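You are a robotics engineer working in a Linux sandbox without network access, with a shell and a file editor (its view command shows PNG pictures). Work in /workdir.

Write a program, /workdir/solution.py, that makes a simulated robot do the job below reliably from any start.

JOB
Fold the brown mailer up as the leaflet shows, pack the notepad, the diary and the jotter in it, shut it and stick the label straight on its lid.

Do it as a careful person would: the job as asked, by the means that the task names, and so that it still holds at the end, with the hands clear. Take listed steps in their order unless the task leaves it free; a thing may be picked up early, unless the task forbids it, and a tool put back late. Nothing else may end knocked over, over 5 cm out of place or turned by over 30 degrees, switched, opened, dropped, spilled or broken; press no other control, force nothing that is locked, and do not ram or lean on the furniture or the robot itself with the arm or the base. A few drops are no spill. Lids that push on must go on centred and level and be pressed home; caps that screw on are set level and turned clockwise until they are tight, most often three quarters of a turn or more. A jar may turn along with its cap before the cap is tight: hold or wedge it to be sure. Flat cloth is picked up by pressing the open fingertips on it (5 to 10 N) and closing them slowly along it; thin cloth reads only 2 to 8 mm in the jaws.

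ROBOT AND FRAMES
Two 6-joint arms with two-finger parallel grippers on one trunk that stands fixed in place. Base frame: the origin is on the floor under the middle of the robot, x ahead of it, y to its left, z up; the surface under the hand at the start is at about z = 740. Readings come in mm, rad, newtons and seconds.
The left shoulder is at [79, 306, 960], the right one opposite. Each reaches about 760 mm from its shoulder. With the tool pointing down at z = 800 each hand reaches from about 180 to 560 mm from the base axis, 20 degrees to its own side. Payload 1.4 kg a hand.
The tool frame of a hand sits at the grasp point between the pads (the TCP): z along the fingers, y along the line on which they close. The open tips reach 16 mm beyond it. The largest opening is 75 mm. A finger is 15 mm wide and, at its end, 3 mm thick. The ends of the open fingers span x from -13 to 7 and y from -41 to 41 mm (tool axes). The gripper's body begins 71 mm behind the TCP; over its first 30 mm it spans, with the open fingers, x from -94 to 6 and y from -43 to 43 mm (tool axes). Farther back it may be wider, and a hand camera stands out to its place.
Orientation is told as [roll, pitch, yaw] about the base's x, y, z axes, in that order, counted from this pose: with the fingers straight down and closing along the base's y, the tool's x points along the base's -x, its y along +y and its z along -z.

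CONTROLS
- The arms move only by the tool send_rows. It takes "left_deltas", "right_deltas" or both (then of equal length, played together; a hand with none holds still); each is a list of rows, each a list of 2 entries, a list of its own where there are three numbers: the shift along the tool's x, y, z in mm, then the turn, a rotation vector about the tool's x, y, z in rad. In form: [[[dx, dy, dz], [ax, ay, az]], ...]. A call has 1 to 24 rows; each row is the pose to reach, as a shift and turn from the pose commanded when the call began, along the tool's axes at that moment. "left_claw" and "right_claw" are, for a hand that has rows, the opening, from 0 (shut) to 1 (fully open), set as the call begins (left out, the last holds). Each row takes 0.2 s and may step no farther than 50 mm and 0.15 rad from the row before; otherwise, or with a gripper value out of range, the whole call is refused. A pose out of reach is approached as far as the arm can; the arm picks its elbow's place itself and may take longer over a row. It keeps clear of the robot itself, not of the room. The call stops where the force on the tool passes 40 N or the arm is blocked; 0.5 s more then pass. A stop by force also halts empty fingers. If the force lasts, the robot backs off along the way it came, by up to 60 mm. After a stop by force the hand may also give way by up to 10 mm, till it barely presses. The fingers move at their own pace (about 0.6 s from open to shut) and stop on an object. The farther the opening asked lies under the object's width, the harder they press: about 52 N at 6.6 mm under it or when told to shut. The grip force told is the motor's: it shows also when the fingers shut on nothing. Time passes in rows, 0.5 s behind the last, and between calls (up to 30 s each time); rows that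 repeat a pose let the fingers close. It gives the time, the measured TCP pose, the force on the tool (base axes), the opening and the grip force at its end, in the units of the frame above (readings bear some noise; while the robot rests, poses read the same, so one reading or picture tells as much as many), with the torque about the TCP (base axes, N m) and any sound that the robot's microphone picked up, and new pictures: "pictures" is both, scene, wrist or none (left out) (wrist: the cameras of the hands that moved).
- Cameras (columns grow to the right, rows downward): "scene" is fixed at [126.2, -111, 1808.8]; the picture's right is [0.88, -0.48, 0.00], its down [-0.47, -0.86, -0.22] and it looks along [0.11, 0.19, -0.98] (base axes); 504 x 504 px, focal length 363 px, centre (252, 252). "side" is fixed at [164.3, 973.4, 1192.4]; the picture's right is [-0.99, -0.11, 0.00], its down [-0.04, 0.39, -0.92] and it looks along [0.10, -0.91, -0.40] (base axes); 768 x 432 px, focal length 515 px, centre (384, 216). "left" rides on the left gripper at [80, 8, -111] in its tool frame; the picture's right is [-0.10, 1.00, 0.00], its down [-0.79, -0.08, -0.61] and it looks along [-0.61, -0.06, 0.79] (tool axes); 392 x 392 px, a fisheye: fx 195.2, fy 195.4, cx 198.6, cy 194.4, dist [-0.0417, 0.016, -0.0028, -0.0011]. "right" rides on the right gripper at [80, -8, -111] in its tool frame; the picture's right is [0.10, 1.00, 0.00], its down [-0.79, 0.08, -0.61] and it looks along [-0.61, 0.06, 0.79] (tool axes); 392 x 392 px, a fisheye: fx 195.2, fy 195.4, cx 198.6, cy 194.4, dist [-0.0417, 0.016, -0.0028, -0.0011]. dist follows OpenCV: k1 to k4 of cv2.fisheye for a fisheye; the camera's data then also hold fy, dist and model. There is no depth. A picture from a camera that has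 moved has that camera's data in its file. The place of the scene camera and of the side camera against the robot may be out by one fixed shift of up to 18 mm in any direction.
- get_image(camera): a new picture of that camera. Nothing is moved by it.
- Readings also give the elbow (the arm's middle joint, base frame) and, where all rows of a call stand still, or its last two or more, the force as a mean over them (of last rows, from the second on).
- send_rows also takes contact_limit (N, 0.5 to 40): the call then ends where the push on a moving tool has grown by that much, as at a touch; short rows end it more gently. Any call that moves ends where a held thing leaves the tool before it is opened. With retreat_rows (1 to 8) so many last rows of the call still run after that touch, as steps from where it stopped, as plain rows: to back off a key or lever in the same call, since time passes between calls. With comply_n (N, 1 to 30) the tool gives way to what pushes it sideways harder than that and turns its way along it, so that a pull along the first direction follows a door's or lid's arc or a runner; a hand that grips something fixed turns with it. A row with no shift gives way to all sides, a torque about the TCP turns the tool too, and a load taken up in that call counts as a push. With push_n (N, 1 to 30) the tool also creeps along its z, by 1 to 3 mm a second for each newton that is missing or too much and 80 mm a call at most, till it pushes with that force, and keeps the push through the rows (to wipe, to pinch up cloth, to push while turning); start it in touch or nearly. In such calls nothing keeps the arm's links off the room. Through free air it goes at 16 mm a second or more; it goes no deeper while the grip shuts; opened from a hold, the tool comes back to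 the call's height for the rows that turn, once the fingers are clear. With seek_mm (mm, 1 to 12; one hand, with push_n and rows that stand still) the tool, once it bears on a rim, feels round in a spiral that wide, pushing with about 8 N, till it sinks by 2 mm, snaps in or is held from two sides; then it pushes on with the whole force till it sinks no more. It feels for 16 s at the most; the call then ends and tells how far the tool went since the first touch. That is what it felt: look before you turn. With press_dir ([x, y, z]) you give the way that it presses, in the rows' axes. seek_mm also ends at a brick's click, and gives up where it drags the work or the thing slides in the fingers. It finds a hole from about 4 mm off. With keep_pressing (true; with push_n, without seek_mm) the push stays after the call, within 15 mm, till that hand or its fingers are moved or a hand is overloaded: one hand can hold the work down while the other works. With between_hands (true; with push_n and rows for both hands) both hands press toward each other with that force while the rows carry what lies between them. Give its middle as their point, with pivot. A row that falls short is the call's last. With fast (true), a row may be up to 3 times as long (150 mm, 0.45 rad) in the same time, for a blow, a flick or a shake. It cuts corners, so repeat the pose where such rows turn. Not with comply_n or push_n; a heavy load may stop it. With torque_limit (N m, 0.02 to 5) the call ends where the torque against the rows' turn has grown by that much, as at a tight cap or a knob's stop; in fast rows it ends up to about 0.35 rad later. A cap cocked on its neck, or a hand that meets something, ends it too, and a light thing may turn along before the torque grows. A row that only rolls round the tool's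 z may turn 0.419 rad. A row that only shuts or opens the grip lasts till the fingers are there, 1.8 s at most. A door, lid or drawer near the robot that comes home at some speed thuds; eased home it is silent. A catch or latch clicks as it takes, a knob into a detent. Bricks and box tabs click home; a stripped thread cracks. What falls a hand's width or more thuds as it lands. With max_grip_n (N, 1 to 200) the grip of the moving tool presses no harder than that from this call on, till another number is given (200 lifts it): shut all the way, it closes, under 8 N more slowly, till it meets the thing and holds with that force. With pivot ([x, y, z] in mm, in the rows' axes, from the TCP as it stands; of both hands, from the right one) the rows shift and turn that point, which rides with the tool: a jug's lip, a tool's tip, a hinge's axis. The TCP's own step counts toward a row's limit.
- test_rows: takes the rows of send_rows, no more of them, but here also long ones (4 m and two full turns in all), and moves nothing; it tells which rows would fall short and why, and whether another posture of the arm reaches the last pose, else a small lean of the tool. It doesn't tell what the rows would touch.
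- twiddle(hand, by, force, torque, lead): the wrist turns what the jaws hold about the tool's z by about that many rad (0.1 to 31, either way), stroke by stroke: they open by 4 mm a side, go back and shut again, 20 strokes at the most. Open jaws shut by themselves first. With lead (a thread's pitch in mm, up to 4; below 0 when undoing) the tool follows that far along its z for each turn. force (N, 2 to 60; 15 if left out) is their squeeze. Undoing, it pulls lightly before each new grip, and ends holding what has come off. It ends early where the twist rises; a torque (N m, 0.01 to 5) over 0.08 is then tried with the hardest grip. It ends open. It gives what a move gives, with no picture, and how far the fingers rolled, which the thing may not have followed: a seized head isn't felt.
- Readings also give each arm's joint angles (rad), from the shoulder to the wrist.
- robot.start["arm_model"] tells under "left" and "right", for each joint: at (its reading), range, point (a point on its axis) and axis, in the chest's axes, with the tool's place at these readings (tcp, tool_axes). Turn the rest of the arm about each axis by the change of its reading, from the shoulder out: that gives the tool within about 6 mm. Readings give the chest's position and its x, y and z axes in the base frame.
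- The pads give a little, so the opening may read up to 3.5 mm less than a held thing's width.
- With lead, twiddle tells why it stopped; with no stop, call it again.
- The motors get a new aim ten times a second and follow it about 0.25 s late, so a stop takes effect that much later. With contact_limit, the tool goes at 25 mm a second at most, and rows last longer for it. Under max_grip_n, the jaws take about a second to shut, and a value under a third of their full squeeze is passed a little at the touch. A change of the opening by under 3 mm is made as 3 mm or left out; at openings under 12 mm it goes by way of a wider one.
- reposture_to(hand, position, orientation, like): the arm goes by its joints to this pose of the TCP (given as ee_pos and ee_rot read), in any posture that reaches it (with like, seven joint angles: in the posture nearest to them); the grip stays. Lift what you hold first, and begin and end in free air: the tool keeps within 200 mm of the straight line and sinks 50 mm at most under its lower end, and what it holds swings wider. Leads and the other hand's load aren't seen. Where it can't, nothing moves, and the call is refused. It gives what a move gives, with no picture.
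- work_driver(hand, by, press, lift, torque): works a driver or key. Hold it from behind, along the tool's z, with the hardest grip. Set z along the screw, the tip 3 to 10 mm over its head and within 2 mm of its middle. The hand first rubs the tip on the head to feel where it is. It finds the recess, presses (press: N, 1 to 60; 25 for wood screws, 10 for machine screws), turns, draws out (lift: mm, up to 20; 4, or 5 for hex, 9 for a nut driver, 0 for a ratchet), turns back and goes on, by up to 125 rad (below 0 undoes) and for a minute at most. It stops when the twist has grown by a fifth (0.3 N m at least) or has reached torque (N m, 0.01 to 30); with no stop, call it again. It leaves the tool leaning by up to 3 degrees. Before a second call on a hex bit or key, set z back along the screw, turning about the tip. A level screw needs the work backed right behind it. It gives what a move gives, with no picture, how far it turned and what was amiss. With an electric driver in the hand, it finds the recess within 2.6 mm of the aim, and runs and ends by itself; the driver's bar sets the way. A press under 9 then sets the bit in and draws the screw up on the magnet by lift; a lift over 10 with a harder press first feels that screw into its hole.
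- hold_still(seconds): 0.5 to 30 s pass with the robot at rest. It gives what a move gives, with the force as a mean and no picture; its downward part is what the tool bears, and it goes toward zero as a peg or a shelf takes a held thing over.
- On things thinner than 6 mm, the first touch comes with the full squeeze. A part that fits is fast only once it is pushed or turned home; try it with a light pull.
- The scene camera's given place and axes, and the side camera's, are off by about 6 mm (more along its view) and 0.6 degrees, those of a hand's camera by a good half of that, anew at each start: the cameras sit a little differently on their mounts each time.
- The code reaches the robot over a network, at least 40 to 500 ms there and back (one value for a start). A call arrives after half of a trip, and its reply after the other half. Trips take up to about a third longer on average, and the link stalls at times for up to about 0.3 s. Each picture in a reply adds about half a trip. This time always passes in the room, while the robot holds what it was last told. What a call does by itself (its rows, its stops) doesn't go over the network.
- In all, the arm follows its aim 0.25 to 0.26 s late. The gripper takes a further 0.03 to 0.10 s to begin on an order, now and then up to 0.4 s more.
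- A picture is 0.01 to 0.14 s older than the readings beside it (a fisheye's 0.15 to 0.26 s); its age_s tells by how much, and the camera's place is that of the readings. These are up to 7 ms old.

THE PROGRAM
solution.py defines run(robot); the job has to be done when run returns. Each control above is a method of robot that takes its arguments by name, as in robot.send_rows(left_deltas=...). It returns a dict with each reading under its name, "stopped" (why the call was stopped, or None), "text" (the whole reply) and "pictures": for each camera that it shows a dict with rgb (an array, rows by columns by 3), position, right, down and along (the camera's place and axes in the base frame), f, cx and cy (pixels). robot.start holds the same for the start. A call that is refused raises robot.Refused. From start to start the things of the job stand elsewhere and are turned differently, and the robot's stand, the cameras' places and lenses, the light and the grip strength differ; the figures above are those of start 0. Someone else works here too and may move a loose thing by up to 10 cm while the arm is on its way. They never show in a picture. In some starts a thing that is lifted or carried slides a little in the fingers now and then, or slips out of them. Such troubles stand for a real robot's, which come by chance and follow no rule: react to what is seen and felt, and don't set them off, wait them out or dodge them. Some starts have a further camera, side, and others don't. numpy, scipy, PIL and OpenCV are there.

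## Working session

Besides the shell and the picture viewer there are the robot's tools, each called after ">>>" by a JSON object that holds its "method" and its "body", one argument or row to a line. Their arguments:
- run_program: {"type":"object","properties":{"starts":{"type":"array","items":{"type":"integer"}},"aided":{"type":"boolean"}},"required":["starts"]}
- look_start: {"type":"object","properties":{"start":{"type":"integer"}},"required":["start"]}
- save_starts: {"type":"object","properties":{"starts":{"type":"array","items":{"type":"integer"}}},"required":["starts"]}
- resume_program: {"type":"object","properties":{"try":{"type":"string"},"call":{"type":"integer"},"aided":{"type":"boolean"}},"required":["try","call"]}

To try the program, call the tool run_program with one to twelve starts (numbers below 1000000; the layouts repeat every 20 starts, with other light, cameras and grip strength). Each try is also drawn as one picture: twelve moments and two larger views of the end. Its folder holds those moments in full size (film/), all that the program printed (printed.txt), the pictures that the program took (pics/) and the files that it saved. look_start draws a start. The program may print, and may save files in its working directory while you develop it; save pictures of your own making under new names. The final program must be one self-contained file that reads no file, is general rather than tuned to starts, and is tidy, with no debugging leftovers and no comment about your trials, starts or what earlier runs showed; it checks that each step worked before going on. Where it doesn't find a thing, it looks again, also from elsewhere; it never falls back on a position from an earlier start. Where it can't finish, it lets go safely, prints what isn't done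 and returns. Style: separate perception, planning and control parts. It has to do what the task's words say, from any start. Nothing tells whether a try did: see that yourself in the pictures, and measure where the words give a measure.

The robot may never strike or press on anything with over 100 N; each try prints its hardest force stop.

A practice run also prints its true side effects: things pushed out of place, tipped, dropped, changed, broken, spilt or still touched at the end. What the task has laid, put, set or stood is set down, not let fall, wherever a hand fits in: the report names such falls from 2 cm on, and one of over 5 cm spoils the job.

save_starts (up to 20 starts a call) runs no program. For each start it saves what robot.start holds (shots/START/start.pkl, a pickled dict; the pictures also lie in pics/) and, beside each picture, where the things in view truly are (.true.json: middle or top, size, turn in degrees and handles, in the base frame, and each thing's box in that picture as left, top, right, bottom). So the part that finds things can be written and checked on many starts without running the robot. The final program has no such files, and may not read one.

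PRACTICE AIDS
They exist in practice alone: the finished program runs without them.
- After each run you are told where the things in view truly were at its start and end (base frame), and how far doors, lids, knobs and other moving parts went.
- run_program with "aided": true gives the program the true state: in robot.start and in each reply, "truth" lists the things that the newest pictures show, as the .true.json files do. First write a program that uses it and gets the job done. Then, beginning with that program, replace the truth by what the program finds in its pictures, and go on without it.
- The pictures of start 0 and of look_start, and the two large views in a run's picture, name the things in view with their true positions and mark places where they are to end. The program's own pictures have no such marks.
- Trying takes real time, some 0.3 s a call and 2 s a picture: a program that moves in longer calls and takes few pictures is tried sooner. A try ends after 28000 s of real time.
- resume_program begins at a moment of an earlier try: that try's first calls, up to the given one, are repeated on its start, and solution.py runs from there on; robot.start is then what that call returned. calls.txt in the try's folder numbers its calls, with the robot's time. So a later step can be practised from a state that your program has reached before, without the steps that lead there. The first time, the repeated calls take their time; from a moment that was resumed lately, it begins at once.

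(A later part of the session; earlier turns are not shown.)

```bash
cd /workdir && cat src/d_scene.py
```

```text
def table_grid(step, x_range=(100, 860), y_range=(-660, 700), z=TABLE_Z):
    xs, ys = np.arange(*x_range, step), np.arange(*y_range, step)
    X, Y = np.meshgrid(xs, ys, indexing="ij")
    return np.stack([X, Y, np.full(X.shape, z)], -1).astype(float)


def find_blank(pictures):
    """The flat blank's rough pose: where its outline best covers card and is ringed by table."""
    step, half = 4.0, 80
    grid = table_grid(step, (-150, 900), (-700, 700))
    evidence = sum(p.at(p.card.astype(np.float32) - p.table, grid) for p in pictures).astype(np.float32)
    best = (-np.inf, None)
    for yaw in np.arange(-60, 60.1, 2.0):
        stencil = np.zeros((2 * half + 1,) * 2, np.uint8)
        for _, _, _, outline in PANELS.values():
            cells = np.array(outline) @ rz(yaw)[:2, :2].T / step + half
            cv2.fillPoly(stencil, [np.round(cells[:, ::-1] * 8).astype(np.int32)], 1, shift=3)
        ringed = 2.0 * stencil - cv2.dilate(stencil, np.ones((13, 13), np.uint8))
        score = cv2.matchTemplate(evidence, ringed.astype(np.float32), cv2.TM_CCORR) / stencil.sum()
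        i, j = np.unravel_index(score.argmax(), score.shape)
        if score[i, j] > best[0]:
            best = (score[i, j], on_table(*grid[i + half, j + half, :2], yaw))
    return best[1] if best[0] > 0.4 else None


def locate_camera(picture, camera, mailer):
    """A camera's pose in the flat blank's frame, with its covariance; None if too little is seen."""
    def state(x):
        return [Pose(camera.p + x[:3], rot(np.radians(x[3:])) @ camera.R)], mailer, {}

    x, covariance, matched, drawn = fit_edges([picture], state, [15] * 3 + [4] * 3, [24, 16, 10, 6, 3, 2, 2])
    if matched < max(90, 0.4 * drawn):
        return None
    return mailer.inv() @ state(x)[0][0], covariance + np.diag([0.15] * 3 + [0.004] * 3)


class Calibration:
    """Finds the arms' errors, the fixed cameras' poses and the blank's pose from views of the flat blank."""

    FIXED_SIGMA = vec(11, 11, 12, 0.6, 0.6, 0.6)

    def __init__(self, models, mailer):
        self.models, self.mailer = models, mailer
        self.views, self.fixed = [], {}

    def joints(self, picture):
        """The joint readings at which a hand camera's picture was taken."""
        model = self.models[picture.name]
        return model.solve(picture.given @ model.mount.inv(), model.at)

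    def camera(self, picture):
        if picture.name in self.models:
            return self.models[picture.name].camera(self.joints(picture))
        return self.fixed.get(picture.name, picture.given)

    def add(self, pictures):
        for picture in pictures:
            found = locate_camera(picture, self.camera(picture), self.mailer)
            if found:
                q = self.joints(picture) if picture.name in self.models else None
                torque = None if q is None else self.models[picture.name].gravity_torque(q)
                self.views.append((picture.name, picture.given, q, torque, found[0], np.linalg.cholesky(found[1])))
        if self.views:
            self._solve()

    def _solve(self):
        count = len(ArmModel.ERROR_MEAN)

        def errors(x, hand):
            first = 3 + count * HANDS.index(hand)
            return ArmModel.ERROR_MEAN + ArmModel.ERROR_SIGMA * x[first:first + count]

        def residuals(x):
            mailer, out = on_table(*x[:3]), [x[3:]]
            for name, given, q, torque, local, root in self.views:
                seen = mailer @ local
                expected = given if q is None else self.models[name].camera(q, errors(x, name), torque)
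                miss = np.r_[expected.p - seen.p, np.degrees(rotvec(expected.R @ seen.R.T))]
                miss = miss / self.FIXED_SIGMA if q is None else np.linalg.solve(root, miss)
                out.append(miss / (1 + miss @ miss / 25) ** 0.25)
            return np.concatenate(out)

        x = np.r_[self.mailer.p[:2], self.mailer.yaw, np.concatenate(
            [(self.models[h].errors - ArmModel.ERROR_MEAN) / ArmModel.ERROR_SIGMA for h in HANDS])]
        x = least_squares(residuals, x, method="lm", xtol=1e-4, ftol=1e-4).x
        self.mailer = on_table(*x[:3])
        for hand in HANDS:
            self.models[hand].errors = errors(x, hand)
        self.fixed = {name: self.mailer @ local for name, _, q, _, local, _ in self.views if q is None}


ANGLE_RANGES = {"tilt": (0, 70), "front": (0, 125), "back": (0, 105), "ear": (-64, 115), "outer": (0, 97), "top": (0, 100),
                "inner": (0, 110), "lid": (-8, 100), "wing": (-24, 125), "tuck": (0, 125)}


def track(pictures, play, box, angles, changed, travel, locked=()):
    """The mailer's pose and angles (its creases and its "tilt"), starting from what they are thought to be.

    play: how far each camera may be from its pose (mm); changed: the angles that may be far from what is
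    thought; travel: how far the mailer may have slid (mm); locked: the angles that cannot change.  Also gives
    the share of the outline in view that was matched.
    """
    def overlap(place, values):
        return SHAPE.overlap(pictures, tipped(place, values["tilt"]), values)

    def best(options, costs):
        return options[int(np.argmax([overlap(*option) - cost for option, cost in zip(options, costs)]))]

    expected = dict(angles)
    for step in (8.0, 4.0):
        for name in changed:
            coarse = np.arange(*ANGLE_RANGES[name.split()[-1]], step)
            values = np.r_[angles[name], coarse if step > 4 else angles[name] + vec(-8, -4, 4, 8)]
            box, angles = best([(box, {**angles, name: v}) for v in values], np.abs(values - expected[name]))
        for axis in np.diag([1, 1, 0.3]):
            shifts = np.linspace(-1, 1, 9) * travel * step / 8
            box, angles = best([(box @ Pose(d * axis * (1, 1, 0), rz(d * axis[2])), angles) for d in shifts],
                               4 * np.abs(shifts))

    names = [name for name, angle in angles.items() if name in changed or angle and name not in locked]
    sigmas = np.r_[6, 6, 2, [6 if name in changed else 3 for name in names], np.outer(play, [1] * 3 + [0.2] * 3).ravel()]

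    def fitted(x):
        return box @ Pose((x[0], x[1], 0), rz(x[2])), {**angles, **{n: angles[n] + a for n, a in zip(names, x[3:])}}

    def state(x):
        place, values = fitted(x)
        moved = [p.pose @ nudge(d) for p, d in zip(pictures, x[3 + len(names):].reshape(-1, 6))]
        return moved, tipped(place, values["tilt"]), values

    x, _, matched, drawn = fit_edges(pictures, state, sigmas, [8, 5, 3, 2])
    return *fitted(x), matched / max(drawn, 1)


# ---- Books, label and free table ---------------------------------------------

BOOKS = ("notepad", "diary", "jotter")
BOOK = vec(90, 56, 16)
LABEL = vec(90, 62)
FEEDER = vec(118, 120, 75)
FEEDER_OFFSET = 39.0                # from the label's middle to the feeder's, along the label


def whiteness(picture):
    """How much white each pixel has, and how much the table has where there is no glare."""
    white = picture.smooth.min(2)
    return white, np.median(white[picture.table]) if picture.table.any() else 255.0


def cover(picture, book):
    """Where a picture has the colour of this book's cover, once the white of glare is taken out."""
    white, usual = whiteness(picture)
    warm, yellow = tints(picture.smooth - (white - 1.2 * usual).clip(0)[..., None])
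    return (picture.light > 20) & {"notepad": (warm < -0.25) & (yellow < -0.22) & (warm + 2 * yellow < -1.0),
                                   "diary": (warm > 0.1) & (yellow < -0.25),
                                   "jotter": (warm < -0.25) & (yellow > np.interp(picture.light, (120, 170), (0.3, 0.16)))}[book]


def find_book(pictures, book):
    """The pose of the top face of a book lying on the table, x along it; None unless enough of it is seen."""
    step, lettering, fringe, votes = 2.0, np.ones((9, 9), np.uint8), np.ones((3, 3), np.uint8), []
    grid = table_grid(step, (120, 780), (-250, 720), TABLE_Z + BOOK[2])
    for p in pictures:
        own = cv2.morphologyEx(cover(p, book).astype(np.uint8), cv2.MORPH_OPEN, fringe) > 0
        glare = np.interp(np.divide(*whiteness(p)), (1.15, 1.6), (0, 1))
        bare = (p.table & (p.yellow < 0.2 - 0.12 * glare) | p.card) & ~own
        clear = [p.at(bare, grid - (0, 0, depth)) for depth in (0, BOOK[2] - 3)]
        clear = np.maximum(*(cv2.morphologyEx(layer, cv2.MORPH_OPEN, lettering) for layer in clear))
        weight = steepness(p, grid) ** 6 * p.at(np.minimum(np.interp(p.light, (140, 190), (1, 0.15)), 1 - 0.7 * glare), grid)
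        votes.append((p.at(own, grid) - 2 * clear).clip(-1, 1) * weight)
    evidence = sum(votes) / (sum(map(np.abs, votes)) + 0.03)
    points, normals = outline_samples(rectangle(BOOK), step)

    def placed(x):
        return Pose((x[0], x[1], grid[0, 0, 2]), rz(x[2]))

    def ring(x, gaps):
        cells = (laid(placed(x), points + np.reshape(gaps, (-1, 1, 1)) * normals) - grid[0, 0]) / step
        return Picture.sample(evidence, cells[..., 1::-1]).mean(0)

    def blur(x):
        return (ring(x, (2, 4, 7)) - ring(x, (-2, -4, -7, -12))).mean()

    def fitted(seed):
        shifts = range(-24, 25, 8)
        x = min((vec(seed[0] + a, seed[1] + b, yaw) for a in shifts for b in shifts for yaw in range(0, 180, 15)), key=blur)
        return minimize(blur, x, method="Nelder-Mead", options={"initial_simplex": x + 4 * np.eye(4, 3), "xatol": 0.1}).x

    def plausible(x):
        sides = np.array([[ring(x, (5, 9))[normals[:, axis] * sign > 0.9].mean() for sign in (1, -1)] for axis in (0, 1)])
        return sides.min(1).max() < -0.4 and sides.max() < 0.2 and ring(x, (-5, -12, -20)).mean() > 0.35

    share, fits = cv2.blur(evidence.clip(0), (25, 25)), []
    while len(fits) < 3 and share.max() > 0.25:
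        seed = grid[np.unravel_index(share.argmax(), share.shape)]
        share[np.linalg.norm(grid - seed, axis=-1) < 80] = 0
        fits.append(fitted(seed))
    return next((placed(x) for x in sorted(fits, key=blur) if plausible(x)), None)


def steepness(picture, grid):
    """1 where a camera looks straight down on a point, 0 where it sees it from the side."""
    ray = picture.pose.p - grid
    return ray[..., 2].clip(0) / np.linalg.norm(ray, axis=-1)


def paleness(picture):
    """From -1 for black to 1 for white paper, and 0 for coloured things."""
    usual = np.median(picture.light[picture.table]) if picture.table.any() else 100.0
    grey = np.hypot(picture.warm, picture.yellow) < np.where(picture.light > usual, 0.17, 0.45)
    return np.clip((picture.light / usual - 1.1) * 2.2, -1, 1) * (grey & ~picture.table)


def find_label(pictures):
    """The label's pose on its black feeder, x pointing away from the overhanging end; None if not seen."""
    step, half = 3.0, 40
    grid = table_grid(step, (60, 820), (-720, 20), TABLE_Z + FEEDER[2])
    weights = [steepness(p, grid) ** 4 * p.inside(p.project(grid)) for p in pictures]
    evidence = sum(w * p.at(paleness(p), grid) for p, w in zip(pictures, weights)) / (sum(weights) + 0.02)
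    cells = np.stack(np.meshgrid(*[np.arange(-half, half + 1) * step] * 2, indexing="ij"), -1)
    best = (0.0, None)
    for yaw in np.arange(-60, 60.1, 3.0):
        local = cells @ rz(yaw)[:2, :2]
        paper = (np.abs(local) < LABEL / 2).all(-1)
        black = (np.abs(local - (FEEDER_OFFSET, 0)) < FEEDER[:2] / 2).all(-1) & ~paper
        light, dark = (cv2.matchTemplate(evidence.astype(np.float32), (m / m.sum()).astype(np.float32), cv2.TM_CCORR)
                       for m in (paper, black))
        score = np.sqrt(light.clip(0) * (-dark).clip(0))
        i, j = np.unravel_index(score.argmax(), score.shape)
        if score[i, j] > best[0]:
            best = (score[i, j], Pose(grid[i + half, j + half], rz(yaw)))
    return best[1] if best[0] > 0.2 else None


def fit_label(picture, pose, on_feeder=False):
    """The label's pose in this pose's plane at which the paleness drops most sharply at its rim, and that drop.

    Off its feeder, what is dark at the rim is a finger that hides it.
    """
    points, normals = outline_samples(rectangle(LABEL), 2.0)
    unprinted = cv2.morphologyEx(paleness(picture).astype(np.float32), cv2.MORPH_CLOSE, np.ones((7, 7), np.uint8))
    fingers = ((unprinted < -0.3) & (not on_feeder)).astype(np.float32)

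    def drop(x, band, unknown=0.5):
        rings = laid(pose @ nudge(x), points + band * vec(-1, -0.5, 0.5, 1)[:, None, None] * normals)
        steps, hidden = vec(0.5, 0.5, -0.5, -0.5) @ picture.at(unprinted, rings), picture.at(fingers, rings).max(0)
        return np.mean(steps + hidden * (unknown - steps)) - np.sum((x[2:5] / 30) ** 2)

    x = max((vec(a, b, 0, 0, 0, yaw) for a, b, yaw in product(range(-16, 17, 8), repeat=3)), key=lambda y: drop(y, 8.0))
    for band in (8.0, 8.0, 4.0, 4.0, 2.0, 2.0):
        simplex = x + np.vstack([np.zeros(6), np.eye(6) * band / 2])
        x = minimize(lambda y: -drop(y, band), x, method="Nelder-Mead",
                     options={"initial_simplex": simplex, "xatol": 0.05, "fatol": 1e-4}).x
    return pose @ Pose((x[0], x[1], 0), rz(x[5])), drop(x, 4.0, 0.0)


class FreeTable:
    """How far each place is from the table's edge and from anything but the blank and the books."""

    STEP = 4.0

    def __init__(self, pictures, outlines):
        grid = table_grid(self.STEP)
        self.origin = grid[0, 0, :2]
        free = (sum(p.at(p.table, grid) * (steepness(p, grid) > 0.3) for p in pictures) > 0.9).astype(np.uint8)
        for outline in outlines:
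            cv2.fillPoly(free, [self._cells(outline)[:, ::-1].astype(np.int32)], 1)
        free = cv2.morphologyEx(np.pad(free, 4), cv2.MORPH_CLOSE, np.ones((7, 7), np.uint8))
        self.distance = self.STEP * (ndimage.distance_transform_edt(free) - ndimage.distance_transform_edt(1 - free))[4:-4, 4:-4]

    def _cells(self, points):
        return np.round((points[..., :2] - self.origin) / self.STEP).astype(int)

    def room(self, points):
        cells = np.clip(self._cells(points), 0, np.array(self.distance.shape) - 1)
        return self.distance[cells[..., 0], cells[..., 1]]

    def backdrop(self, picture):
        """Where a picture has the free table behind it; elsewhere, brown need not be card."""
        ground = picture.ground()
        return (self.room(ground) > -8) & (np.abs(ground[..., :2]).max(-1) < 900)


class Scene:
    """What is known of the things on the table, kept up to date from the cameras."""

    def __init__(self, rig):
        self.rig = rig
        self.calibration = self.box = self.label = self.table = None
        self.folds = dict.fromkeys([*CREASES, "tilt"], 0.0)
        self.books, self.locked = {}, set()
        self.packed, self.labelled = 0, False

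    @property
    def feeder(self):
        """The pose of the feeder's middle."""
        return self.label @ Pose((FEEDER_OFFSET, 0, -FEEDER[2] / 2))

    def lock(self, angles):
        self.folds.update(angles)
        self.locked.update(angles)

    def look(self, *cameras):
        pictures = [self.rig.picture(camera) for camera in cameras]
        for picture in pictures:
            if self.calibration:
                picture.pose = self.calibration.camera(picture)
            if self.table:
                picture.evidence[~self.table.backdrop(picture)] *= 0.1
        return pictures

    def locate(self, *guesses):
        """Find the mailer again; each guess holds likely values of the angles that have just been worked on."""
        pictures = self.look("scene", *HANDS)
        play = [0.5] + [1.5 + 0.1 * np.linalg.norm(self.rig[hand].aim.force) for hand in HANDS]
        changed = list(dict.fromkeys(name for guess in guesses for name in guess))
        guesses = [{**self.folds, **guess} for guess in guesses or [{}]]

        def fits(box):
            return [track(pictures, play, box, folds, changed, 24, self.locked) for folds in guesses]

        found = fits(self.box)
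        if max(fit[2] for fit in found) < 0.3:
            found += fits(track(pictures, play, self.box, guesses[-1], (), 110, self.locked)[0])
        self.box, self.folds, _ = max(found, key=lambda fit: fit[2])
        if self.folds["tilt"] < 4:
            self.folds["tilt"] = 0.0
```

```bash
cd /workdir && cat src/e_planning.py
```

```text
# =============================================================================
# Planning
# =============================================================================

class Block:
    """A box-shaped part of space, by the pose of its middle and its size."""

    def __init__(self, pose, size):
        self.inverse, self.half = pose.inv(), np.asarray(size) / 2

    def distance(self, points):
        """How far each point is outside it; negative inside."""
        beyond = np.abs(self.inverse(points)) - self.half
        return np.linalg.norm(beyond.clip(0), axis=-1) + beyond.max(-1).clip(max=0)


def patch(near, far, right, left):
    """A rectangle of table in the mailer's frame, with all that is above it."""
    return Block(Pose(((near + far) / 2, (right + left) / 2, 0)), (far - near, left - right, 2000))


ROBOT_PLATE = Block(Pose((0, 0, 830)), (330, 900, 60))
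BLANK_PATCHES = [patch(-117, 117, -160, 160), patch(-59, 59, -231, 231), patch(117, 231, -146, 146),
                 patch(231, 284, -92, 92)]
# Where the left hand comes lower than a book's top, and where the right hand comes lower than the feeder's.
SPATULA_PATCHES = [patch(60, 240, 0, 215)]
FOLDING_PATCHES = [patch(-120, 0, -160, 0), patch(-85, 0, -200, 0), patch(-55, 25, -283, 0), patch(0, 222, -277, 0)]
BOX_PATCHES = [patch(-70, 120, -160, 0)]


def footprint(pose, size):
    return laid(pose, outline_samples(rectangle(size), 12.0)[0])


def clearance(patches, poses, points):
    """How far a set of points (or each of many sets) stays from patches that ride through these poses."""
    return np.min([p.distance(pose.inv()(points)).min(-1) for pose in poses for p in patches], axis=0)


def sweep(*poses):
    return [a.toward(b, share) for a, b in zip(poses, poses[1:]) for share in np.linspace(0, 1, 6)]


def hand_points(opening):
    """Points on the gripper and its camera, in the tool's frame."""
    finger = ((5, 16, 3), (-9, 16, 3), (5, 0, 8), (-20, 0, 8), (-40, -20, 13), (-65, -40, 19), (-94, -55, 23), (5, -55, 23))
    points = [(x, side * (opening / 2 + y), z) for x, z, thick in finger for y in (0, thick) for side in (1, -1)]
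    points += [(x, y, z) for x in (-94, -44, 6) for y in (-43, 43) for z in (-71, -88)]
    points += [(x, y, z) for x in (-75, -17) for y in (-25, 25) for z in (-140, -190)]
    points += [(x, y, z) for x in (68, 103) for y in (-26, 26) for z in (-100, -136)]
    return np.array(points, float)


def feasible(model, aims, opening, obstacles=(), elbow=ELBOW_BENT):
    """Whether the arm can take all these aims, its hand clear of the robot and of the obstacles."""
    points = np.vstack([aim.pose(hand_points(opening)) for aim in aims])
    return (min(block.distance(points).min() for block in (ROBOT_PLATE, *obstacles)) > 4
            and all(q is not None and q[2] > elbow for q in map(model.reach, aims)))


def plan_press(model, hand, places):
    """How to turn a hand so that its fingertips can press on each of these places; None if it cannot.

    The more upright it stands, the better they grip.
    """
    for yaw, forward, inward, elbow in ((0, 5, 10, ELBOW_BENT), (0, 15, 10, ELBOW_BENT), (0, 25, 8, 0.4), (0, 33, 5, 0.3),
                                        (-80, 0, 15, 0.4), (-80, -15, 15, 0.4), (0, 45, 5, 0.3)):
        R = hand_axes(SIDE[hand] * yaw, forward, -SIDE[hand] * inward)
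        if feasible(model, [Aim(place + (0, 0, z), R) for place in places for z in (0, 50)], 0, elbow=elbow):
            return R
    return None


class Stations:
    """Where the mailer stands for each stage: in easy reach of both hands and clear of the feeder and the leaflet."""

    def __init__(self, scene):
        self.feeder, self.table = footprint(scene.feeder, FEEDER), scene.table
        self.folding = self._beside_feeder(396, 5, FOLDING_PATCHES, 150)
        self.rolling = self._beside_feeder(400, -3, BOX_PATCHES, 80)
        self.packing = self._beside_feeder(360, 0, BOX_PATCHES, 80)
        for x in range(335, 304, -5):
            self.raising = self._beside_feeder(x, 5, BLANK_PATCHES, 130, self.folding)
            if self._far_room([self.raising]) > 12:
                break

    def _beside_feeder(self, x, yaw, patches, limit, then=None):
        for y in range(0, limit + 1, 5):
            pose = on_table(x, y, yaw)
            if clearance(patches, sweep(pose, then or pose), self.feeder) > 12:
                break
        return pose

    def _far_room(self, poses):
        edge = np.linspace((284, -92), (284, 92), 9)
        return min(self.table.room(laid(pose, edge)).min() for pose in poses)

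    def route(self, blank):
        """The poses through which the flat blank is slid to where its walls are raised."""
        def cost(via):
            poses = sweep(blank, via, self.raising)
            tight = max(14 - clearance(BLANK_PATCHES, poses[1:], self.feeder), 0) + max(8 - self._far_room(poses[1:]), 0)
            return 10 * tight + np.linalg.norm(via.p - middle.p) + 2 * abs(via.yaw - middle.yaw)

        middle = blank.toward(self.raising, 0.5)
        return [min((on_table(*middle.p[:2] + (dx, dy), yaw) for dx in (0, -25) for dy in (0, 25, 50)
                     for yaw in (middle.yaw, blank.yaw, self.raising.yaw)), key=cost), self.raising]

    def room_for_books(self, blank, points):
        """How far sets of points are from all that the mailer and the hands will pass over."""
        poses = sweep(blank, *self.route(blank), self.folding, self.rolling)
        return np.minimum(clearance(BLANK_PATCHES, poses, points),
                          clearance(SPATULA_PATCHES, [self.raising, self.folding], points))


# ---- Books -------------------------------------------------------------------

BOOK_GRIP = TIP - (5, 0, 0)


def book_block(pose):
    return Block(pose @ Pose((0, 0, -BOOK[2] / 2)), BOOK)


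def clearance_of(blocks, outlines):
    """How far the outline of a book's top (or each of many) is from these books."""
    return np.min([block.distance(outlines - (0, 0, BOOK[2] / 2)).min(-1) for block in blocks], axis=0, initial=999)


def book_aim(book, lean, height, force=NO_FORCE):
    """The hand astride a book's middle, its fingertips this high over the book's underside."""
    return Aim(book((0, 0, height - BOOK[2])), book.R @ hand_axes(0, lean, 0), force, BOOK_GRIP)


def plan_grasp(model, book, others):
    """The book's pose, turned the way the hand takes it, and the hand's lean; None if it cannot be taken there."""
    turns = sorted((book @ Pose(R=rz(turn)) for turn in (0, 180)), key=lambda pose: abs(wrap(pose.yaw + 45)))
    for lean in (10, 0, 20):
        for pose in turns:
            aims = [book_aim(pose, lean, height) for height in (4, 50, 110)]
            if feasible(model, aims, FULL_OPENING, map(book_block, others)):
                return pose, lean
    return None


def cheapest_ways(tolls, start):
    """From one cell of a grid to each other: the least sum of tolls, and the cell passed last on that way."""
    cells = np.arange(tolls.size).reshape(tolls.shape)
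    pairs = ((cells[1:], cells[:-1], 1), (cells[:, 1:], cells[:, :-1], 1),
             (cells[1:, 1:], cells[:-1, :-1], 2 ** 0.5), (cells[1:, :-1], cells[:-1, 1:], 2 ** 0.5))
    a, b, lengths = np.hstack([[a.ravel(), b.ravel(), np.full(a.size, length)] for a, b, length in pairs])
    a, b = a.astype(int), b.astype(int)
    graph = sparse.csr_matrix((lengths * (tolls.flat[a] + tolls.flat[b]) / 2, (a, b)), shape=(tolls.size,) * 2)
    return dijkstra(graph, directed=False, indices=start, return_predecessors=True)


def plan_slide(model, book, others, table, room):
    """The way, or its first leg, to where a book is out of the way and easy to take; the hand's turn; the cost.

    room(points, at_goal) tells how far sets of points are from what must stay free, at the goal or on the way.
    """
    grid = table_grid(12, (200, 700), (60, 640), book.p[2])
    places = grid.reshape(-1, 3)
    outlines = places[:, None] + footprint(book, BOOK) - book.p
    apart = clearance_of(map(book_block, others), outlines)
    on_table_by = table.room(outlines).min(1)
    tight = (18 - apart).clip(0) + (10 - room(outlines, False)).clip(0) + (10 - on_table_by).clip(0)
    tight += (np.linalg.norm(places - model.points[0], axis=1) - 560).clip(0, 60) / 4
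    start = np.linalg.norm(places - book.p, axis=1).argmin()
    costs, before = cheapest_ways((12 + 4 * tight).reshape(grid.shape[:2]), start)
    lacking = (24 - room(outlines, True)).clip(0)
    costs += 8 * lacking ** 2 + 20 * (25 - on_table_by).clip(0) + 10 * (36 - apart).clip(0)
    easy = (places[:, 0] > 270) & (np.linalg.norm(places - model.points[0], axis=1) < 510)
    for i in np.flatnonzero(easy)[np.argsort(costs[easy])][:60]:
        if all(plan_grasp(model, Pose(places[i] + (dx, 0, 0), book.R), others) for dx in (-8, 8)):
            way = [i]
            while way[0] != start:
                way.insert(0, before[way[0]])
            way = np.vstack([ndimage.uniform_filter1d(places[way], 3, axis=0, mode="nearest")[1:-1], places[i]])
            for leg in (way, way[:len(way) // 2 + 1]):
                R = plan_press(model, LEFT, (book.p, *leg[::-6]))
                if R is not None:
                    return leg, R, costs[i] - np.linalg.norm(places[i] - book.p)
    return None


def plan_rake(model, book):
    """For a book so far out that the fingers would lie too flat to grip its top: they are laid over its far edge.

    Gives the book's way toward the shoulder, the hand's turn and the fingertips' place from the book's middle.
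    """
    out = (book.p - model.points[0]) * (1, 1, 0)
    distance, out = np.linalg.norm(out), unit(out)
    if distance > 615:
        offset = (12 + 0.5 / np.max(np.abs(book.R.T @ out) / BOOK)) * out - (0, 0, 3)
        way = book.p - np.outer(np.linspace(0, distance - 560, 4)[1:], out)
        for lean in (45, 50, 55, 60):
            R = rz(np.degrees(np.arctan2(out[1], out[0]))) @ hand_axes(90, lean)
            if feasible(model, [Aim(book.p + offset + (0, 0, z), R) for z in (0, 50)], 0, elbow=0.5):
                return way, R, offset
    return None


def choose_slide(model, books, wanted, table, room):
    """Which book to slide next, its way and the hand's turn: a wanted one, or first another that bars its way."""
    def plan(name, free):
        return plan_slide(model, books[name], [pose for other, pose in books.items() if other != name], table, free)

    def off_way(points, at_goal):
        return np.minimum(room(points, True), clearance_of(lane, points)) if at_goal else room(points, False)

    plans = {name: found for name in wanted if (found := plan(name, room))}
    if not plans:
        return None, None, None
    name = min(plans, key=lambda n: plans[n][2])
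    lane = [book_block(Pose(place, books[name].R)) for place in plans[name][0][::-2]]
    for other in books:
        if other != name and clearance_of(lane, footprint(books[other], BOOK)) < 4 and (found := plan(other, off_way)):
            if np.linalg.norm(found[0][-1] - books[other].p) > 20:
                return other, *found[:2]
    return name, *plans[name][:2]


# ---- Label -------------------------------------------------------------------

LABEL_PLACE = Pose((2, -20, 60))        # the label's middle on the shut lid, as the leaflet shows it


class LabelHold:
    """A way for the right hand to hold the label's near end between its pads.

    The pads' plane is tilted from the vertical; within it the fingers are swung sideways, either finger below.
    """

    PINCH = -31.0           # where the fingertips are, along the label from its middle
    DROOP = 6.5             # how much the label sags from the pads' plane

    def __init__(self, tilt, swing, flip):
        self.tilt, self.swing, self.flip = tilt, swing, flip
        length, slope = LABEL[0] / 2 - self.PINCH, np.radians(90 - tilt)
        self.landing = vec(LABEL[0] / 2 - length * np.cos(slope), 3 + length * np.sin(slope))

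    def aim(self, label, along, up, opening=0.0):
        """The lower fingertip at this place on the middle line of a label that lies at this pose."""
        R = label.R @ ry(-self.tilt) @ rx(self.swing) @ hand_axes(90 * self.flip)
        return Aim(label((along, 0, up)), R, point=fingertip(self.flip * opening))

    def over(self, label, height):
        """The label's far end this high over where it is to land."""
        return self.aim(label, *self.landing + (0, height))

    def descent(self, label):
        return [self.aim(label, *place) for place in np.linspace(self.landing, (self.PINCH - 2, 7), 4)]

    def carried(self, tool):
        """The pose of the label as it stands out from the fingers of a hand at this pose."""
        R = tool.R @ self.aim(Pose(), 0, 0).R.T @ ry(90 - self.tilt + self.DROOP)
        return Pose(tool(TIP), R) @ Pose((-self.PINCH, 0, 0))

    def taking(self, label):
        return [self.aim(label, *place, 40) for place in ((-62, 40), (-58, -16), (self.PINCH, -16), (-42, 75))]

    def laying(self, box):
        label = box @ LABEL_PLACE
        return [self.over(label, 33), *self.descent(label), self.aim(label, -72, 10, 14), self.aim(label, -62, 80, 14)]


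def label_holds(model, scene):
    """The holds in which the label can be taken from its feeder, the flattest and straightest first."""
    feeder = Block(scene.feeder, FEEDER)
    holds = [LabelHold(*way) for way in product((50, 42, 35), (-45, -30, -15, 0, 15, 30, 45, 52, 58), (1, -1))]
    for hold in sorted(holds, key=lambda hold: abs(hold.swing) - 2 * hold.tilt):
        aims = hold.taking(scene.label)
        if feeder.distance(aims[2].pose(hand_points(40))[2:]).min() > -3 and feasible(model, aims, 40):
            yield hold


def label_stations(scene):
    """Where the shut mailer may be slid to be labelled, the nearest first."""
    box, feeder = scene.box, footprint(scene.feeder, FEEDER)
    moves = [on_table(x, box.p[1] + dy, yaw) for x in (360, 395, 430) for dy in (0, 50, 100, -50, -100)
             for yaw in (0, 15, 30, 45, -20)]
    moves.sort(key=lambda pose: np.dot(box.gap(pose), (1, 300)))
    return [pose for pose in moves if clearance([patch(-62, 62, -110, 110)], sweep(box, pose)[1:], feeder) > 20]
```

```bash
cd /workdir && cat src/f_control.py; cat src/l_run.py
```

```text
# =============================================================================
# Control
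# =============================================================================

class Failed(Exception):
    """A step did not work."""


class Blocked(Failed):
    """A move was stopped or fell short."""


class Arm:
    """One arm's state: what was read last, what is aimed at and what was commanded for it."""

    LEEWAY = 0.35       # rad by which the hand may be turned otherwise than aimed, at the edge of its reach
    LEAD = 108.0        # mm by which the command may lie beyond the hand; with more, the arm counts as blocked

    def __init__(self, start, hand):
        self.hand = hand
        self.model = ArmModel(start, hand)
        self.q = self.model.at.copy()
        self.read(start)
        self.restart(self.reading)

    def read(self, reply):
        h = self.hand
        R = Rotation.from_euler("xyz", reply[f"{h}_ee_rot"]).as_matrix() @ TOOL_DOWN
        self.reading = Pose(reply[f"{h}_ee_pos"], R)
        self.q = self.model.solve(self.reading, np.array(reply[f"{h}_joint angles"])[JOINTS])
        self.width = reply[f"{h}_width"]
        self.force = np.array(reply[f"{h}_ft_force"], float)

    def restart(self, command=None):
        """Take the arm's present place as its aim; after a stop, its command is known only roughly."""
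        self.command, self.adrift = command or self.reading, command is None
        self.aim_q, self.slack = self.q.copy(), np.zeros(6)
        self.aim = Aim(self.tip(), self.pose.R)

    def has_let_up(self):
        """Whether it does not exert the force that it aims at; a stop of one arm may halt the other too."""
        return -self.force @ self.aim.force <= 0.4 * self.aim.force @ self.aim.force

    def advance(self, rows, short):
        """Note that these rows have been run, the last one but for so many mm if it fell short."""
        before = rows[-2][3] if len(rows) > 1 else self.command
        self.aim, self.aim_q, self.slack, self.command = rows[-1]
        if short is not None:
            self.command = self.command.toward(before, min(1.0, short / (self.command.gap(before)[0] + 1e-6)))
            self.adrift = True

    @property
    def pose(self):
        return self.model.true(self.q)

    def tip(self, point=TIP):
        return self.pose(point)

    def route(self, aim):
        """Aims on the straight line to this one, the hand turning the way that its joints allow."""
        goal, start = self.model.reach(aim, self.LEEWAY), self.aim.pose(aim.point)
        if goal is None:
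            raise Blocked(f"the {self.hand} hand cannot reach {aim.place.round()}")
        return [Aim(start + share * (aim.place - start), self.model.true(self.aim_q + share * (goal - self.aim_q)).R,
                    point=aim.point) for share in (0.25, 0.5, 0.75)] + [aim]

    def commands(self, aims):
        """For each aim: the joints it needs, the lead against their friction, and the pose to command."""
        q, slack, out = self.aim_q, self.slack, []
        for aim in aims:
            new = self.model.follow(aim, q, self.LEEWAY)
            if new is None:
                raise Blocked(f"the {self.hand} hand cannot reach {aim.place.round()}")
            slack = np.clip(slack + (new - q) / np.radians(0.2), -1, 1)
            q = new
            give = self.model.give(q, aim)
            lead = self.model.told(q).gap(self.model.told(q + give))[0]
            joints = q + FRICTION * slack + give * min(1.0, self.LEAD * (0.85 if self.adrift else 1) / (lead + 1e-6))
            out.append((aim, q, slack, self.model.told(np.clip(joints, self.model.low, self.model.high))))
        return out

    def deltas(self, rows):
        """Rows as the robot takes them: from the pose commanded now."""
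        steps = [self.command.inv() @ row[3] for row in rows]
        return [[step.p.tolist(), rotvec(step.R).tolist()] for step in steps]


class Rig:
    """Both arms, moved by true poses and forces."""

    ROW_TIME, ROW_SHIFT, ROW_TURN, ROWS = 0.2, 48.0, 0.145, 24
    NEAR_MISS = 4.5     # mm by which a row may fall short

    def __init__(self, robot):
        self.robot = robot
        self.arms = {hand: Arm(robot.start, hand) for hand in HANDS}
        self.gains = {name: white_balance(data["rgb"]) for name, data in robot.start["pictures"].items()}
        self.clicks = 0

    def __getitem__(self, hand):
        return self.arms[hand]

    def picture(self, camera):
        return Picture(camera, self.robot.get_image(camera=camera)["pictures"][camera], self.gains[camera])

    def move(self, paths, speed=200.0, claws=None, rest=0, loose=False, **options):
        """Run the hands together through their lists of aims.

        Claws are openings in mm; loose tells that the work may come loose in the fingers without harm.
        """
        paths = {h: p if isinstance(p, list) else [p] for h, p in paths.items()}
        for h, path in paths.items():
            idle = not (self[h].aim.force.any() or path[0].force.any())
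            if self[h].adrift and idle and self[h].tip()[2] > TABLE_Z + 80:
                self.settle(h)
        rows = self._rows(paths, speed)
        plan = {h: self[h].commands(aims + aims[-1:] * rest) for h, aims in rows.items()}
        self._send(plan, claws or {}, options, loose)

    def grip(self, hand, opening, rows=3, **options):
        arm = self[hand]
        self._send({hand: [(arm.aim, arm.aim_q, arm.slack, arm.command)] * rows}, {hand: opening}, options)

    def can_follow(self, hand, aims):
        """Whether the robot finds the way through these aims in reach and clear of its own body."""
        arm = self[hand]
        try:
            rows = arm.commands(self._rows({hand: arm.route(aims[0]) + aims[1:]}, 200.0)[hand])
        except Blocked:
            return False
        rows = [rows[i] for i in np.unique(np.linspace(0, len(rows) - 1, self.ROWS).round().astype(int))]
        return "every row is in reach" in self.robot.test_rows(**{f"{hand}_deltas": arm.deltas(rows)})["text"]

    def settle(self, hand):
        """In free air: command a hand to where it is, so that its command is known exactly again."""
        arm = self[hand]
        there = arm.reading
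        turn = Rotation.from_matrix(there.R @ TOOL_DOWN).as_euler("xyz")
        with suppress(self.robot.Refused):
            reply = self.robot.reposture_to(hand=hand, position=there.p.tolist(), orientation=turn.tolist(),
                                            like=np.insert(arm.q, 2, 0.0).tolist())
            arm.read(reply)
            arm.restart(None if reply["stopped"] else there)

    def _rows(self, paths, speed):
        rows = {h: [] for h in paths}
        now = {h: self[h].aim for h in paths}
        for leg in range(max(map(len, paths.values()))):
            goals = {h: path[min(leg, len(path) - 1)] for h, path in paths.items()}
            count = 1
            for h, goal in goals.items():
                shift, turn = Pose(now[h].pose(goal.point), now[h].R).gap(Pose(goal.place, goal.R))
                count = max(count, shift / min(speed * self.ROW_TIME, 40.0), turn / 0.12,
                            np.linalg.norm(goal.force - now[h].force) / 3.0)
            count = int(np.ceil(count))
            for h, goal in goals.items():
                rows[h] += [now[h].toward(goal, (i + 1) / count) for i in range(count)]
            now = goals
        return rows

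    def _split_long_rows(self, plan):
        last = {h: self[h].command for h in plan}
        out = {h: [] for h in plan}
        for row in zip(*plan.values()):
            row = dict(zip(plan, row))
            gaps = np.array([last[h].gap(row[h][3]) for h in plan])
            count = max(1, int(np.ceil((gaps / (self.ROW_SHIFT, self.ROW_TURN)).max())))
            for h in plan:
                out[h] += [row[h][:3] + (last[h].toward(row[h][3], (i + 1) / count),) for i in range(count)]
                last[h] = row[h][3]
        return out

    def _holds(self, plan):
        """The aims of the hands that only hold the work down while these rows are run."""
        def stays(h):
            return len(plan) > 1 and all(np.allclose(aim.place, self[h].aim.place) for aim, *_ in plan[h])

        return {h: arm.aim for h, arm in self.arms.items() if arm.aim.force.any() and (h not in plan or stays(h))}

    def _send(self, plan, claws, options, loose=False, resumes=4):
        """Send the rows; go on with the rest of them after a near miss or a harmless stop."""
        holds = self._holds(plan)
        harmless = [f"({h} hand)" for h in holds] + ["left the tool"] * loose
        plan = self._split_long_rows(plan)
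        for first in range(0, len(next(iter(plan.values()))), self.ROWS):
            call = dict(options)
            for h, rows in plan.items():
                call[f"{h}_deltas"] = self[h].deltas(rows[first:first + self.ROWS])
                if h in claws:
                    call[f"{h}_claw"] = float(np.clip(claws[h] / FULL_OPENING, 0, 1))
            reply = self.robot.send_rows(**call)
            self.clicks += reply["text"].count("click")
            for arm in self.arms.values():
                arm.read(reply)
            if reply["stopped"]:
                halted = [h for h, arm in self.arms.items() if h in plan or arm.has_let_up()]
                for h in halted:
                    self[h].restart()
                for h in holds.keys() & halted:
                    self.move({h: holds[h]}, loose=True)
                row = re.search(r"row (\d+)", reply["stopped"])
                if not (row and resumes and any(words in reply["stopped"] for words in harmless)):
                    raise Blocked(reply["stopped"])
                rest = {h: self[h].commands([aim for aim, *_ in rows[first + int(row[1]) - 1:]]) for h, rows in plan.items()}
                return self._send(rest, claws, options, loose, resumes - 1)
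            short = re.search(r"(left|right) hand out of reach.*?row (\d+).*?short by ([\d.]+) mm", reply["text"])
            count = first + (int(short[2]) if short else self.ROWS)
            for h, rows in plan.items():
                self[h].advance(rows[first:count], float(short[3]) if short and h == short[1] else None)
            if short:
                if float(short[3]) > self.NEAR_MISS or not resumes:
                    raise Blocked(f"the {short[1]} hand falls short")
                return self._send({h: rows[count:] for h, rows in plan.items()}, claws, options, loose, resumes - 1)


# =============================================================================
# The job
# =============================================================================

# What is to be done, by whom and how, and the creases that may have moved if it goes wrong.
STEPS = (("find the things", Surveyor, Surveyor.survey, ()),
         ("slide the books out of the way", Packer, Packer.make_room, ()),
         ("lay the blank straight", BoxFolder, BoxFolder.place_blank, ()),
         ("raise the back wall", BoxFolder, BoxFolder.raise_back_wall, ("back", "left wing")),
         ("raise the front wall", BoxFolder, BoxFolder.raise_front_wall, ("tilt", "front", "back")),
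         ("fold the ears in", BoxFolder, BoxFolder.fold_ears, ("front", "back")),
         ("fold the right wall", BoxFolder, BoxFolder.fold_right_wall, ("back", "lid", *on_the(RIGHT, SPRUNG_SIDE))),
         ("fold the left wall", BoxFolder, BoxFolder.fold_left_wall, ("back", "lid", *on_the(LEFT, SPRUNG_SIDE))),
         ("pack the books", Packer, Packer.pack, ()),
         ("fold the lid's flaps", LidCloser, LidCloser.fold_flaps, ("lid", "tuck", "left wing", "right wing")),
         ("shut the lid", LidCloser, LidCloser.shut, ("lid", "tuck", "left wing", "right wing")),
         ("stick the label on", Labeller, Labeller.stick, ()))


def persist(worker, step, creases, tries=3):
    """Do a step; where it goes wrong, clear the hands, look again and take it up from how things then are."""
    for _ in range(tries - 1):
        try:
            return step(worker)
        except Failed as trouble:
            print(f"Trying again: {trouble}.")
            worker.start_over(creases)
    return step(worker)


def run(robot):
    rig = Rig(robot)
    scene = Scene(rig)
    for index, (_, worker, step, creases) in enumerate(STEPS):
        try:
            persist(worker(rig, scene), step, creases)
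        except (Failed, robot.Refused) as trouble:
            print(f"Stopped: {trouble}.")
            print("Not done:", "; ".join(left[0] for left in STEPS[index:]) + ".")
            break
    else:
        print("The mailer is folded, packed, shut and labelled.")
    for hand in HANDS:
        with suppress(robot.Refused):
            Worker(rig, scene).back_off(hand)
```

```bash
cd /workdir && cat src/g_worker.py
```

```text
# =============================================================================
# The steps of the job
# =============================================================================

OUTER_PAD = fingertip(FULL_OPENING)


class Worker:
    """Moves that all steps share.

    Places are in the mailer's frame, told for the left hand and mirrored for the right.  A turn is the hand's
    yaw, then how far its fingers swing forward and inward.
    """

    DRAG_PLAY = 8.0     # mm that the fingertips move against each other before the mailer turns with them

    def __init__(self, rig, scene):
        self.rig, self.scene = rig, scene

    @property
    def box(self):
        return self.scene.box

    @property
    def folds(self):
        return self.scene.folds

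    def aim(self, hand, place, turn=(0, 0, 0), force=NO_FORCE, point=TIP, frame=None):
        s, frame = SIDE[hand], frame or self.box
        mirror = vec(1, s, 1)
        return Aim(frame(mirror * place), frame.R @ hand_axes(s * turn[0], turn[1], -s * turn[2]),
                   self.box.R @ (mirror * force), mirror * point)

    def by(self, hand, aim, shift):
        return aim.shifted(self.box.R @ (vec(1, SIDE[hand], 1) * shift))

    def here(self, hand):
        arm = self.rig[hand]
        return self.box.inv()(arm.tip(arm.aim.point)) * (1, SIDE[hand], 1)

    def pinches(self, hand, layers=1):
        """Whether the fingers are shut on so many layers of card."""
        return CARD * (layers - 0.7) < self.rig[hand].width < CARD * (layers + 1)

    def touch(self, aims):
        """Set fingertips down gently where they are aimed."""
        self.rig.move({hand: aim.shifted((0, 0, 9)) for hand, aim in aims.items()}, speed=100)
        self.rig.move({hand: aim.shifted((0, 0, -3)) for hand, aim in aims.items()}, speed=15, rest=1)

    def press(self, hands, newtons):
        arms = [self.rig[hand] for hand in hands]
        self.rig.move({a.hand: Aim(a.tip(a.aim.point), a.aim.R, (0, 0, -newtons), a.aim.point) for a in arms})

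    def hold(self, hand, place, turn, newtons):
        self.touch({hand: self.aim(hand, place, turn)})
        self.press([hand], newtons)

    def lift_off(self, hands, rise):
        aims = {hand: self.rig[hand].aim.relaxed() for hand in hands}
        self.rig.move({hand: [aim, aim.shifted((0, 0, rise))] for hand, aim in aims.items()})

    def let_go(self, hand, opening=30, back=60):
        """Stop pressing, open the fingers and draw them back along themselves."""
        arm = self.rig[hand]
        self.rig.move({hand: arm.aim.relaxed()}, rest=1)
        self.rig.grip(hand, opening)
        self.rig.move({hand: arm.aim.shifted(-back * arm.aim.R[:, 2])})

    def braced(self, hand, aims, share=0.8, pull=0.0):
        """The working hand's aims, and those of the other hand, which holds the mailer against them."""
        holder = self.rig[OTHER[hand]].aim
        pushes = [-share * aim.force - pull * self.box.R[:, 0] for aim in aims]
        return {hand: aims, OTHER[hand]: [holder.shifted(0, (*push[:2], holder.force[2])) for push in pushes]}

    def slide(self, paths):
        """Take what the fingertips press on through these places, then make up for the arms' give."""
        rig, aims = self.rig, {}
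        for hand, places in paths.items():
            aim = rig[hand].aim
            aims[hand] = [Aim(b, aim.R, aim.force + 2 * (b - a) / (np.linalg.norm(b - a) + 0.5))
                          for a, b in zip([aim.place, *places], places)]
        rig.move(aims, speed=60, rest=1)
        for _ in range(2):
            short = {hand: (places[-1] - rig[hand].tip()) * (1, 1, 0) for hand, places in paths.items()}
            if max(map(np.linalg.norm, short.values())) > 3:
                rig.move({hand: rig[hand].aim.shifted(d) for hand, d in short.items()}, speed=40, rest=1)
        rig.move({hand: Aim(rig[hand].tip(), rig[hand].aim.R) for hand in paths})

    def drag(self, route, spot):
        """Slide the mailer through these poses, one fingertip of each hand pressing on this spot, and look again."""
        aims = {}
        for hand in HANDS:
            places = [pose(vec(1, SIDE[hand], 1) * spot) for pose in (self.box, *route)]
            R = plan_press(self.rig[hand].model, hand, places)
            if R is None:
                raise Failed("the mailer is out of reach")
            aims[hand] = Aim(places[0], R)
        self.rig.move({hand: self.rig[hand].route(aim.shifted((0, 0, 70))) for hand, aim in aims.items()},
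                      claws=dict.fromkeys(HANDS, 0))
        self.touch(aims)
        self.press(HANDS, 6)
        held = {hand: self.box.inv()(self.rig[hand].aim.place) for hand in HANDS}
        most = np.degrees(self.DRAG_PLAY / spot[1])
        beyond = route[-1] @ Pose(R=rz(np.clip(route[-1].yaw - self.box.yaw, -most, most)))
        self.slide({hand: [pose(held[hand]) for pose in sweep(self.box, *route[:-1], beyond)[1:]] for hand in HANDS})
        self.scene.box = route[-1]
        self.lift_off(HANDS, 70)
        self.scene.locate()

    def hold_side_wall(self, hand):
        rig, turn = self.rig, (0, 25, 0)
        if rig[hand].aim.force.any():
            self.press([hand], 1)
            rig.grip(hand, rig[hand].width + 16)
        else:
            self.travel(hand, self.aim(hand, (-40, 105, 130), turn), claws={hand: 40})
            rig.move({hand: self.aim(hand, (-12, 105, 75), turn)})
        rig.move({hand: self.aim(hand, (-5, 105, 30), turn)}, speed=100, rest=1)
        rig.grip(hand, 0, 4, max_grip_n=200)
        if not self.pinches(hand, 3):
            raise Failed(f"the {hand} wall is not caught")

    def carry(self, hand, goal):
        """Slide the box to the goal by the wall that this hand pinches, and leave it there."""
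        arm = self.rig[hand]
        held = self.box.inv() @ Pose(arm.tip(), arm.aim.R)
        aims = [Aim(pose.p + (0, 0, 3), pose.R) for pose in (self.box.toward(goal, s) @ held for s in (0, 0.5, 1))]
        self.rig.move({hand: aims + [aims[-1].shifted((0, 0, -3), (0, 0, -3))]}, speed=80, rest=1)
        self.scene.box = goal
        self.let_go(hand, 30, 80)
        self.step_aside(hand)

    def keep_box_in_place(self):
        """Slide the open box back to where it is packed, if it has been moved from there."""
        goal = Stations(self.scene).packing
        if not self.stands_at(goal, 30, 12):
            hand = LEFT if self.box.p[1] > goal.p[1] + 40 else RIGHT
            self.step_aside(OTHER[hand])
            self.hold_side_wall(hand)
            self.carry(hand, goal)
            self.scene.locate()

    def stands_at(self, goal, distance=10.0, angle=4.0):
        shift, turn = self.box.gap(goal)
        return shift < distance and turn < np.radians(angle)

    def look_at(self, hand, point):
        """Pictures of a point from close above it."""
        arm = self.rig[hand]
        shoulder = arm.model.points[0]
        x, y = (point - shoulder)[:2]
        reach, heading = np.hypot(x, y), rz(np.degrees(np.arctan2(y, x)))
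        place = (*(shoulder + np.clip(reach, 240, 530) * heading[:, 0])[:2], point[2] + 125)
        self.travel(hand, Aim(place, heading @ hand_axes(0, np.interp(reach, (340, 530), (0, 38)), 0)))
        return self.scene.look(hand, "scene")

    def travel(self, hand, aim, **options):
        self.rig.move({hand: self.rig[hand].route(aim)}, rest=1, **options)

    def step_aside(self, hand):
        """Park a hand at its own side; if the other arm is in its way, it first moves out without turning."""
        aside = Aim((320, 330 * SIDE[hand], TABLE_Z + 200), hand_axes())
        try:
            self.travel(hand, aside)
        except Blocked:
            self.rig.move({hand: self.rig[hand].aim.shifted((0, 130 * SIDE[hand], 0))})
            self.travel(hand, aside)

    def back_off(self, hand):
        """Free a hand from whatever it touches and lift it clear, by whichever way is open."""
        rig, arm = self.rig, self.rig[hand]
        with suppress(Blocked):
            rig.move({hand: Aim(arm.tip(), arm.pose.R)})
        with suppress(Blocked):
            if 1 < arm.width < 45:
                rig.grip(hand, arm.width + 25)
        ways = [-arm.aim.R[:, 2], vec(0, 0, 1), vec(0, SIDE[hand], 1), vec(1, 0, 1), vec(0, SIDE[hand], 0)]
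        for stride in range(4):
            if stride and arm.tip()[2] > TABLE_Z + 130:
                break
            for way in ways[bool(stride):]:
                with suppress(Blocked):
                    rig.move({hand: arm.aim.shifted(38 * unit(way))})
                    break

    def repeat(self, what, hand, act, done, expected=(), tries=3):
        """Do something with a hand and look at the mailer, until it has worked."""
        other = self.rig[OTHER[hand]]
        for _ in range(tries):
            holding = other.aim
            try:
                act()
            except Blocked:
                if holding.force.any():
                    self.rig.move({other.hand: Aim(other.tip(holding.point), holding.R, holding.force, holding.point)})
                self.back_off(hand)
                if not holding.force.any():
                    self.back_off(other.hand)
                self.scene.locate(dict(expected), {})
            else:
                self.scene.locate(dict(expected))
            if done():
                return
        raise Failed(what)

    def fold(self, crease, least, hand, act, expected, tries=3):
        """Repeat a move until a crease is seen to be folded by at least so much."""
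        if self.folds[crease] < least:
            self.repeat(f"the {crease} crease does not stay folded", hand, act, lambda: self.folds[crease] >= least,
                        expected, tries)

    def start_over(self, creases):
        """Clear both hands and see where the mailer is and how these creases stand."""
        for hand in sorted(HANDS, key=lambda h: np.linalg.norm(self.rig[h].aim.force)):
            self.back_off(hand)
        if self.box:
            loose = {crease: self.folds[crease] for crease in creases if crease not in self.scene.locked}
            self.scene.locate(*[on_the(hand, side) for hand in HANDS if f"{hand} outer" in loose
                                for side in (SPRUNG_SIDE, STANDING_SIDE)], loose)


class Surveyor(Worker):
    """Finds the things, and calibrates the arms and the cameras on the flat blank."""

    LOOKOUTS = ((320, 330), (450, 300), (330, 450), (420, 170))
    FAR_SPOTS = ((620, 400), (480, 600), (640, 200))
    VIEWS = (((0, 150, 130), (0, 0, 0)), ((-20, 130, 110), (-70, 0, 35)), ((70, 130, 110), (-25, 25, 20)),
             ((10, 130, 100), (30, 0, 40)), ((-30, 170, 110), (-50, -10, 5)), ((30, 100, 100), (0, 10, 15)))
    CLOSE_VIEWS = (((20, 100, 40), (-45, 15, 25)), ((0, 90, 35), (0, 0, 10)))

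    def survey(self):
        scene = self.scene
        pictures = self.calibrate() or self.calibrate()
        if not pictures:
            raise Failed("the flat mailer is not found lying still")
        far = (self.look_at(hand, vec(x, y * SIDE[hand], TABLE_Z + 60)) for hand in HANDS for x, y in self.FAR_SPOTS)
        for count, more in enumerate(chain(self.look_round(), far)):
            pictures += more
            scene.books = {book: find_book(pictures, book) for book in BOOKS}
            scene.label = find_label(pictures)
            if count and scene.label and all(scene.books.values()):
                outlines = [laid(self.box, panel[3]) for panel in PANELS.values()]
                scene.table = FreeTable(pictures, outlines + [footprint(p, BOOK + 8) for p in scene.books.values()])
                return
        raise Failed("not found: " + ", ".join(n for n, p in {**scene.books, "label": scene.label}.items() if not p))

    def look_round(self):
        for x, y in self.LOOKOUTS:
            self.rig.move({hand: self.rig[hand].route(Aim((x, y * SIDE[hand], TABLE_Z + 200), hand_axes()))
                           for hand in HANDS}, rest=1, claws=dict.fromkeys(HANDS, 0))
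            yield self.scene.look("scene", *HANDS)

    def calibrate(self):
        """Gives the hand cameras' pictures, or None if the blank is not seen or has been moved meanwhile."""
        rig, scene, first = self.rig, self.scene, []
        for more in self.look_round():
            first += more
            scene.box = find_blank(first)
            if scene.box:
                break
        else:
            return None
        scene.calibration = calibration = Calibration({hand: rig[hand].model for hand in HANDS}, scene.box)
        calibration.add(first[-3:-2])
        x, y = np.clip(scene.box.p[0], 330, 370), scene.box.p[1]
        pictures = []
        for views, frame in ((self.VIEWS, on_table(x, 0.6 * y, 0)), (self.CLOSE_VIEWS, on_table(x, y, 0))):
            for view in views:
                rig.move({hand: self.aim(hand, *view, frame=frame) for hand in HANDS}, rest=1)
                pictures += scene.look(*HANDS)
                calibration.add(pictures[-2:])
        calibration.add(first[-2:])
        self.lift_off(HANDS, 110)
        for picture in pictures:
            picture.pose = calibration.camera(picture)
        scene.box = calibration.mailer
        now, _, share = track(next(self.look_round()), [0.5, 1.5, 1.5], scene.box, scene.folds, (), 24)
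        return pictures if share > 0.3 and self.stands_at(now, 5, 2) else None
```

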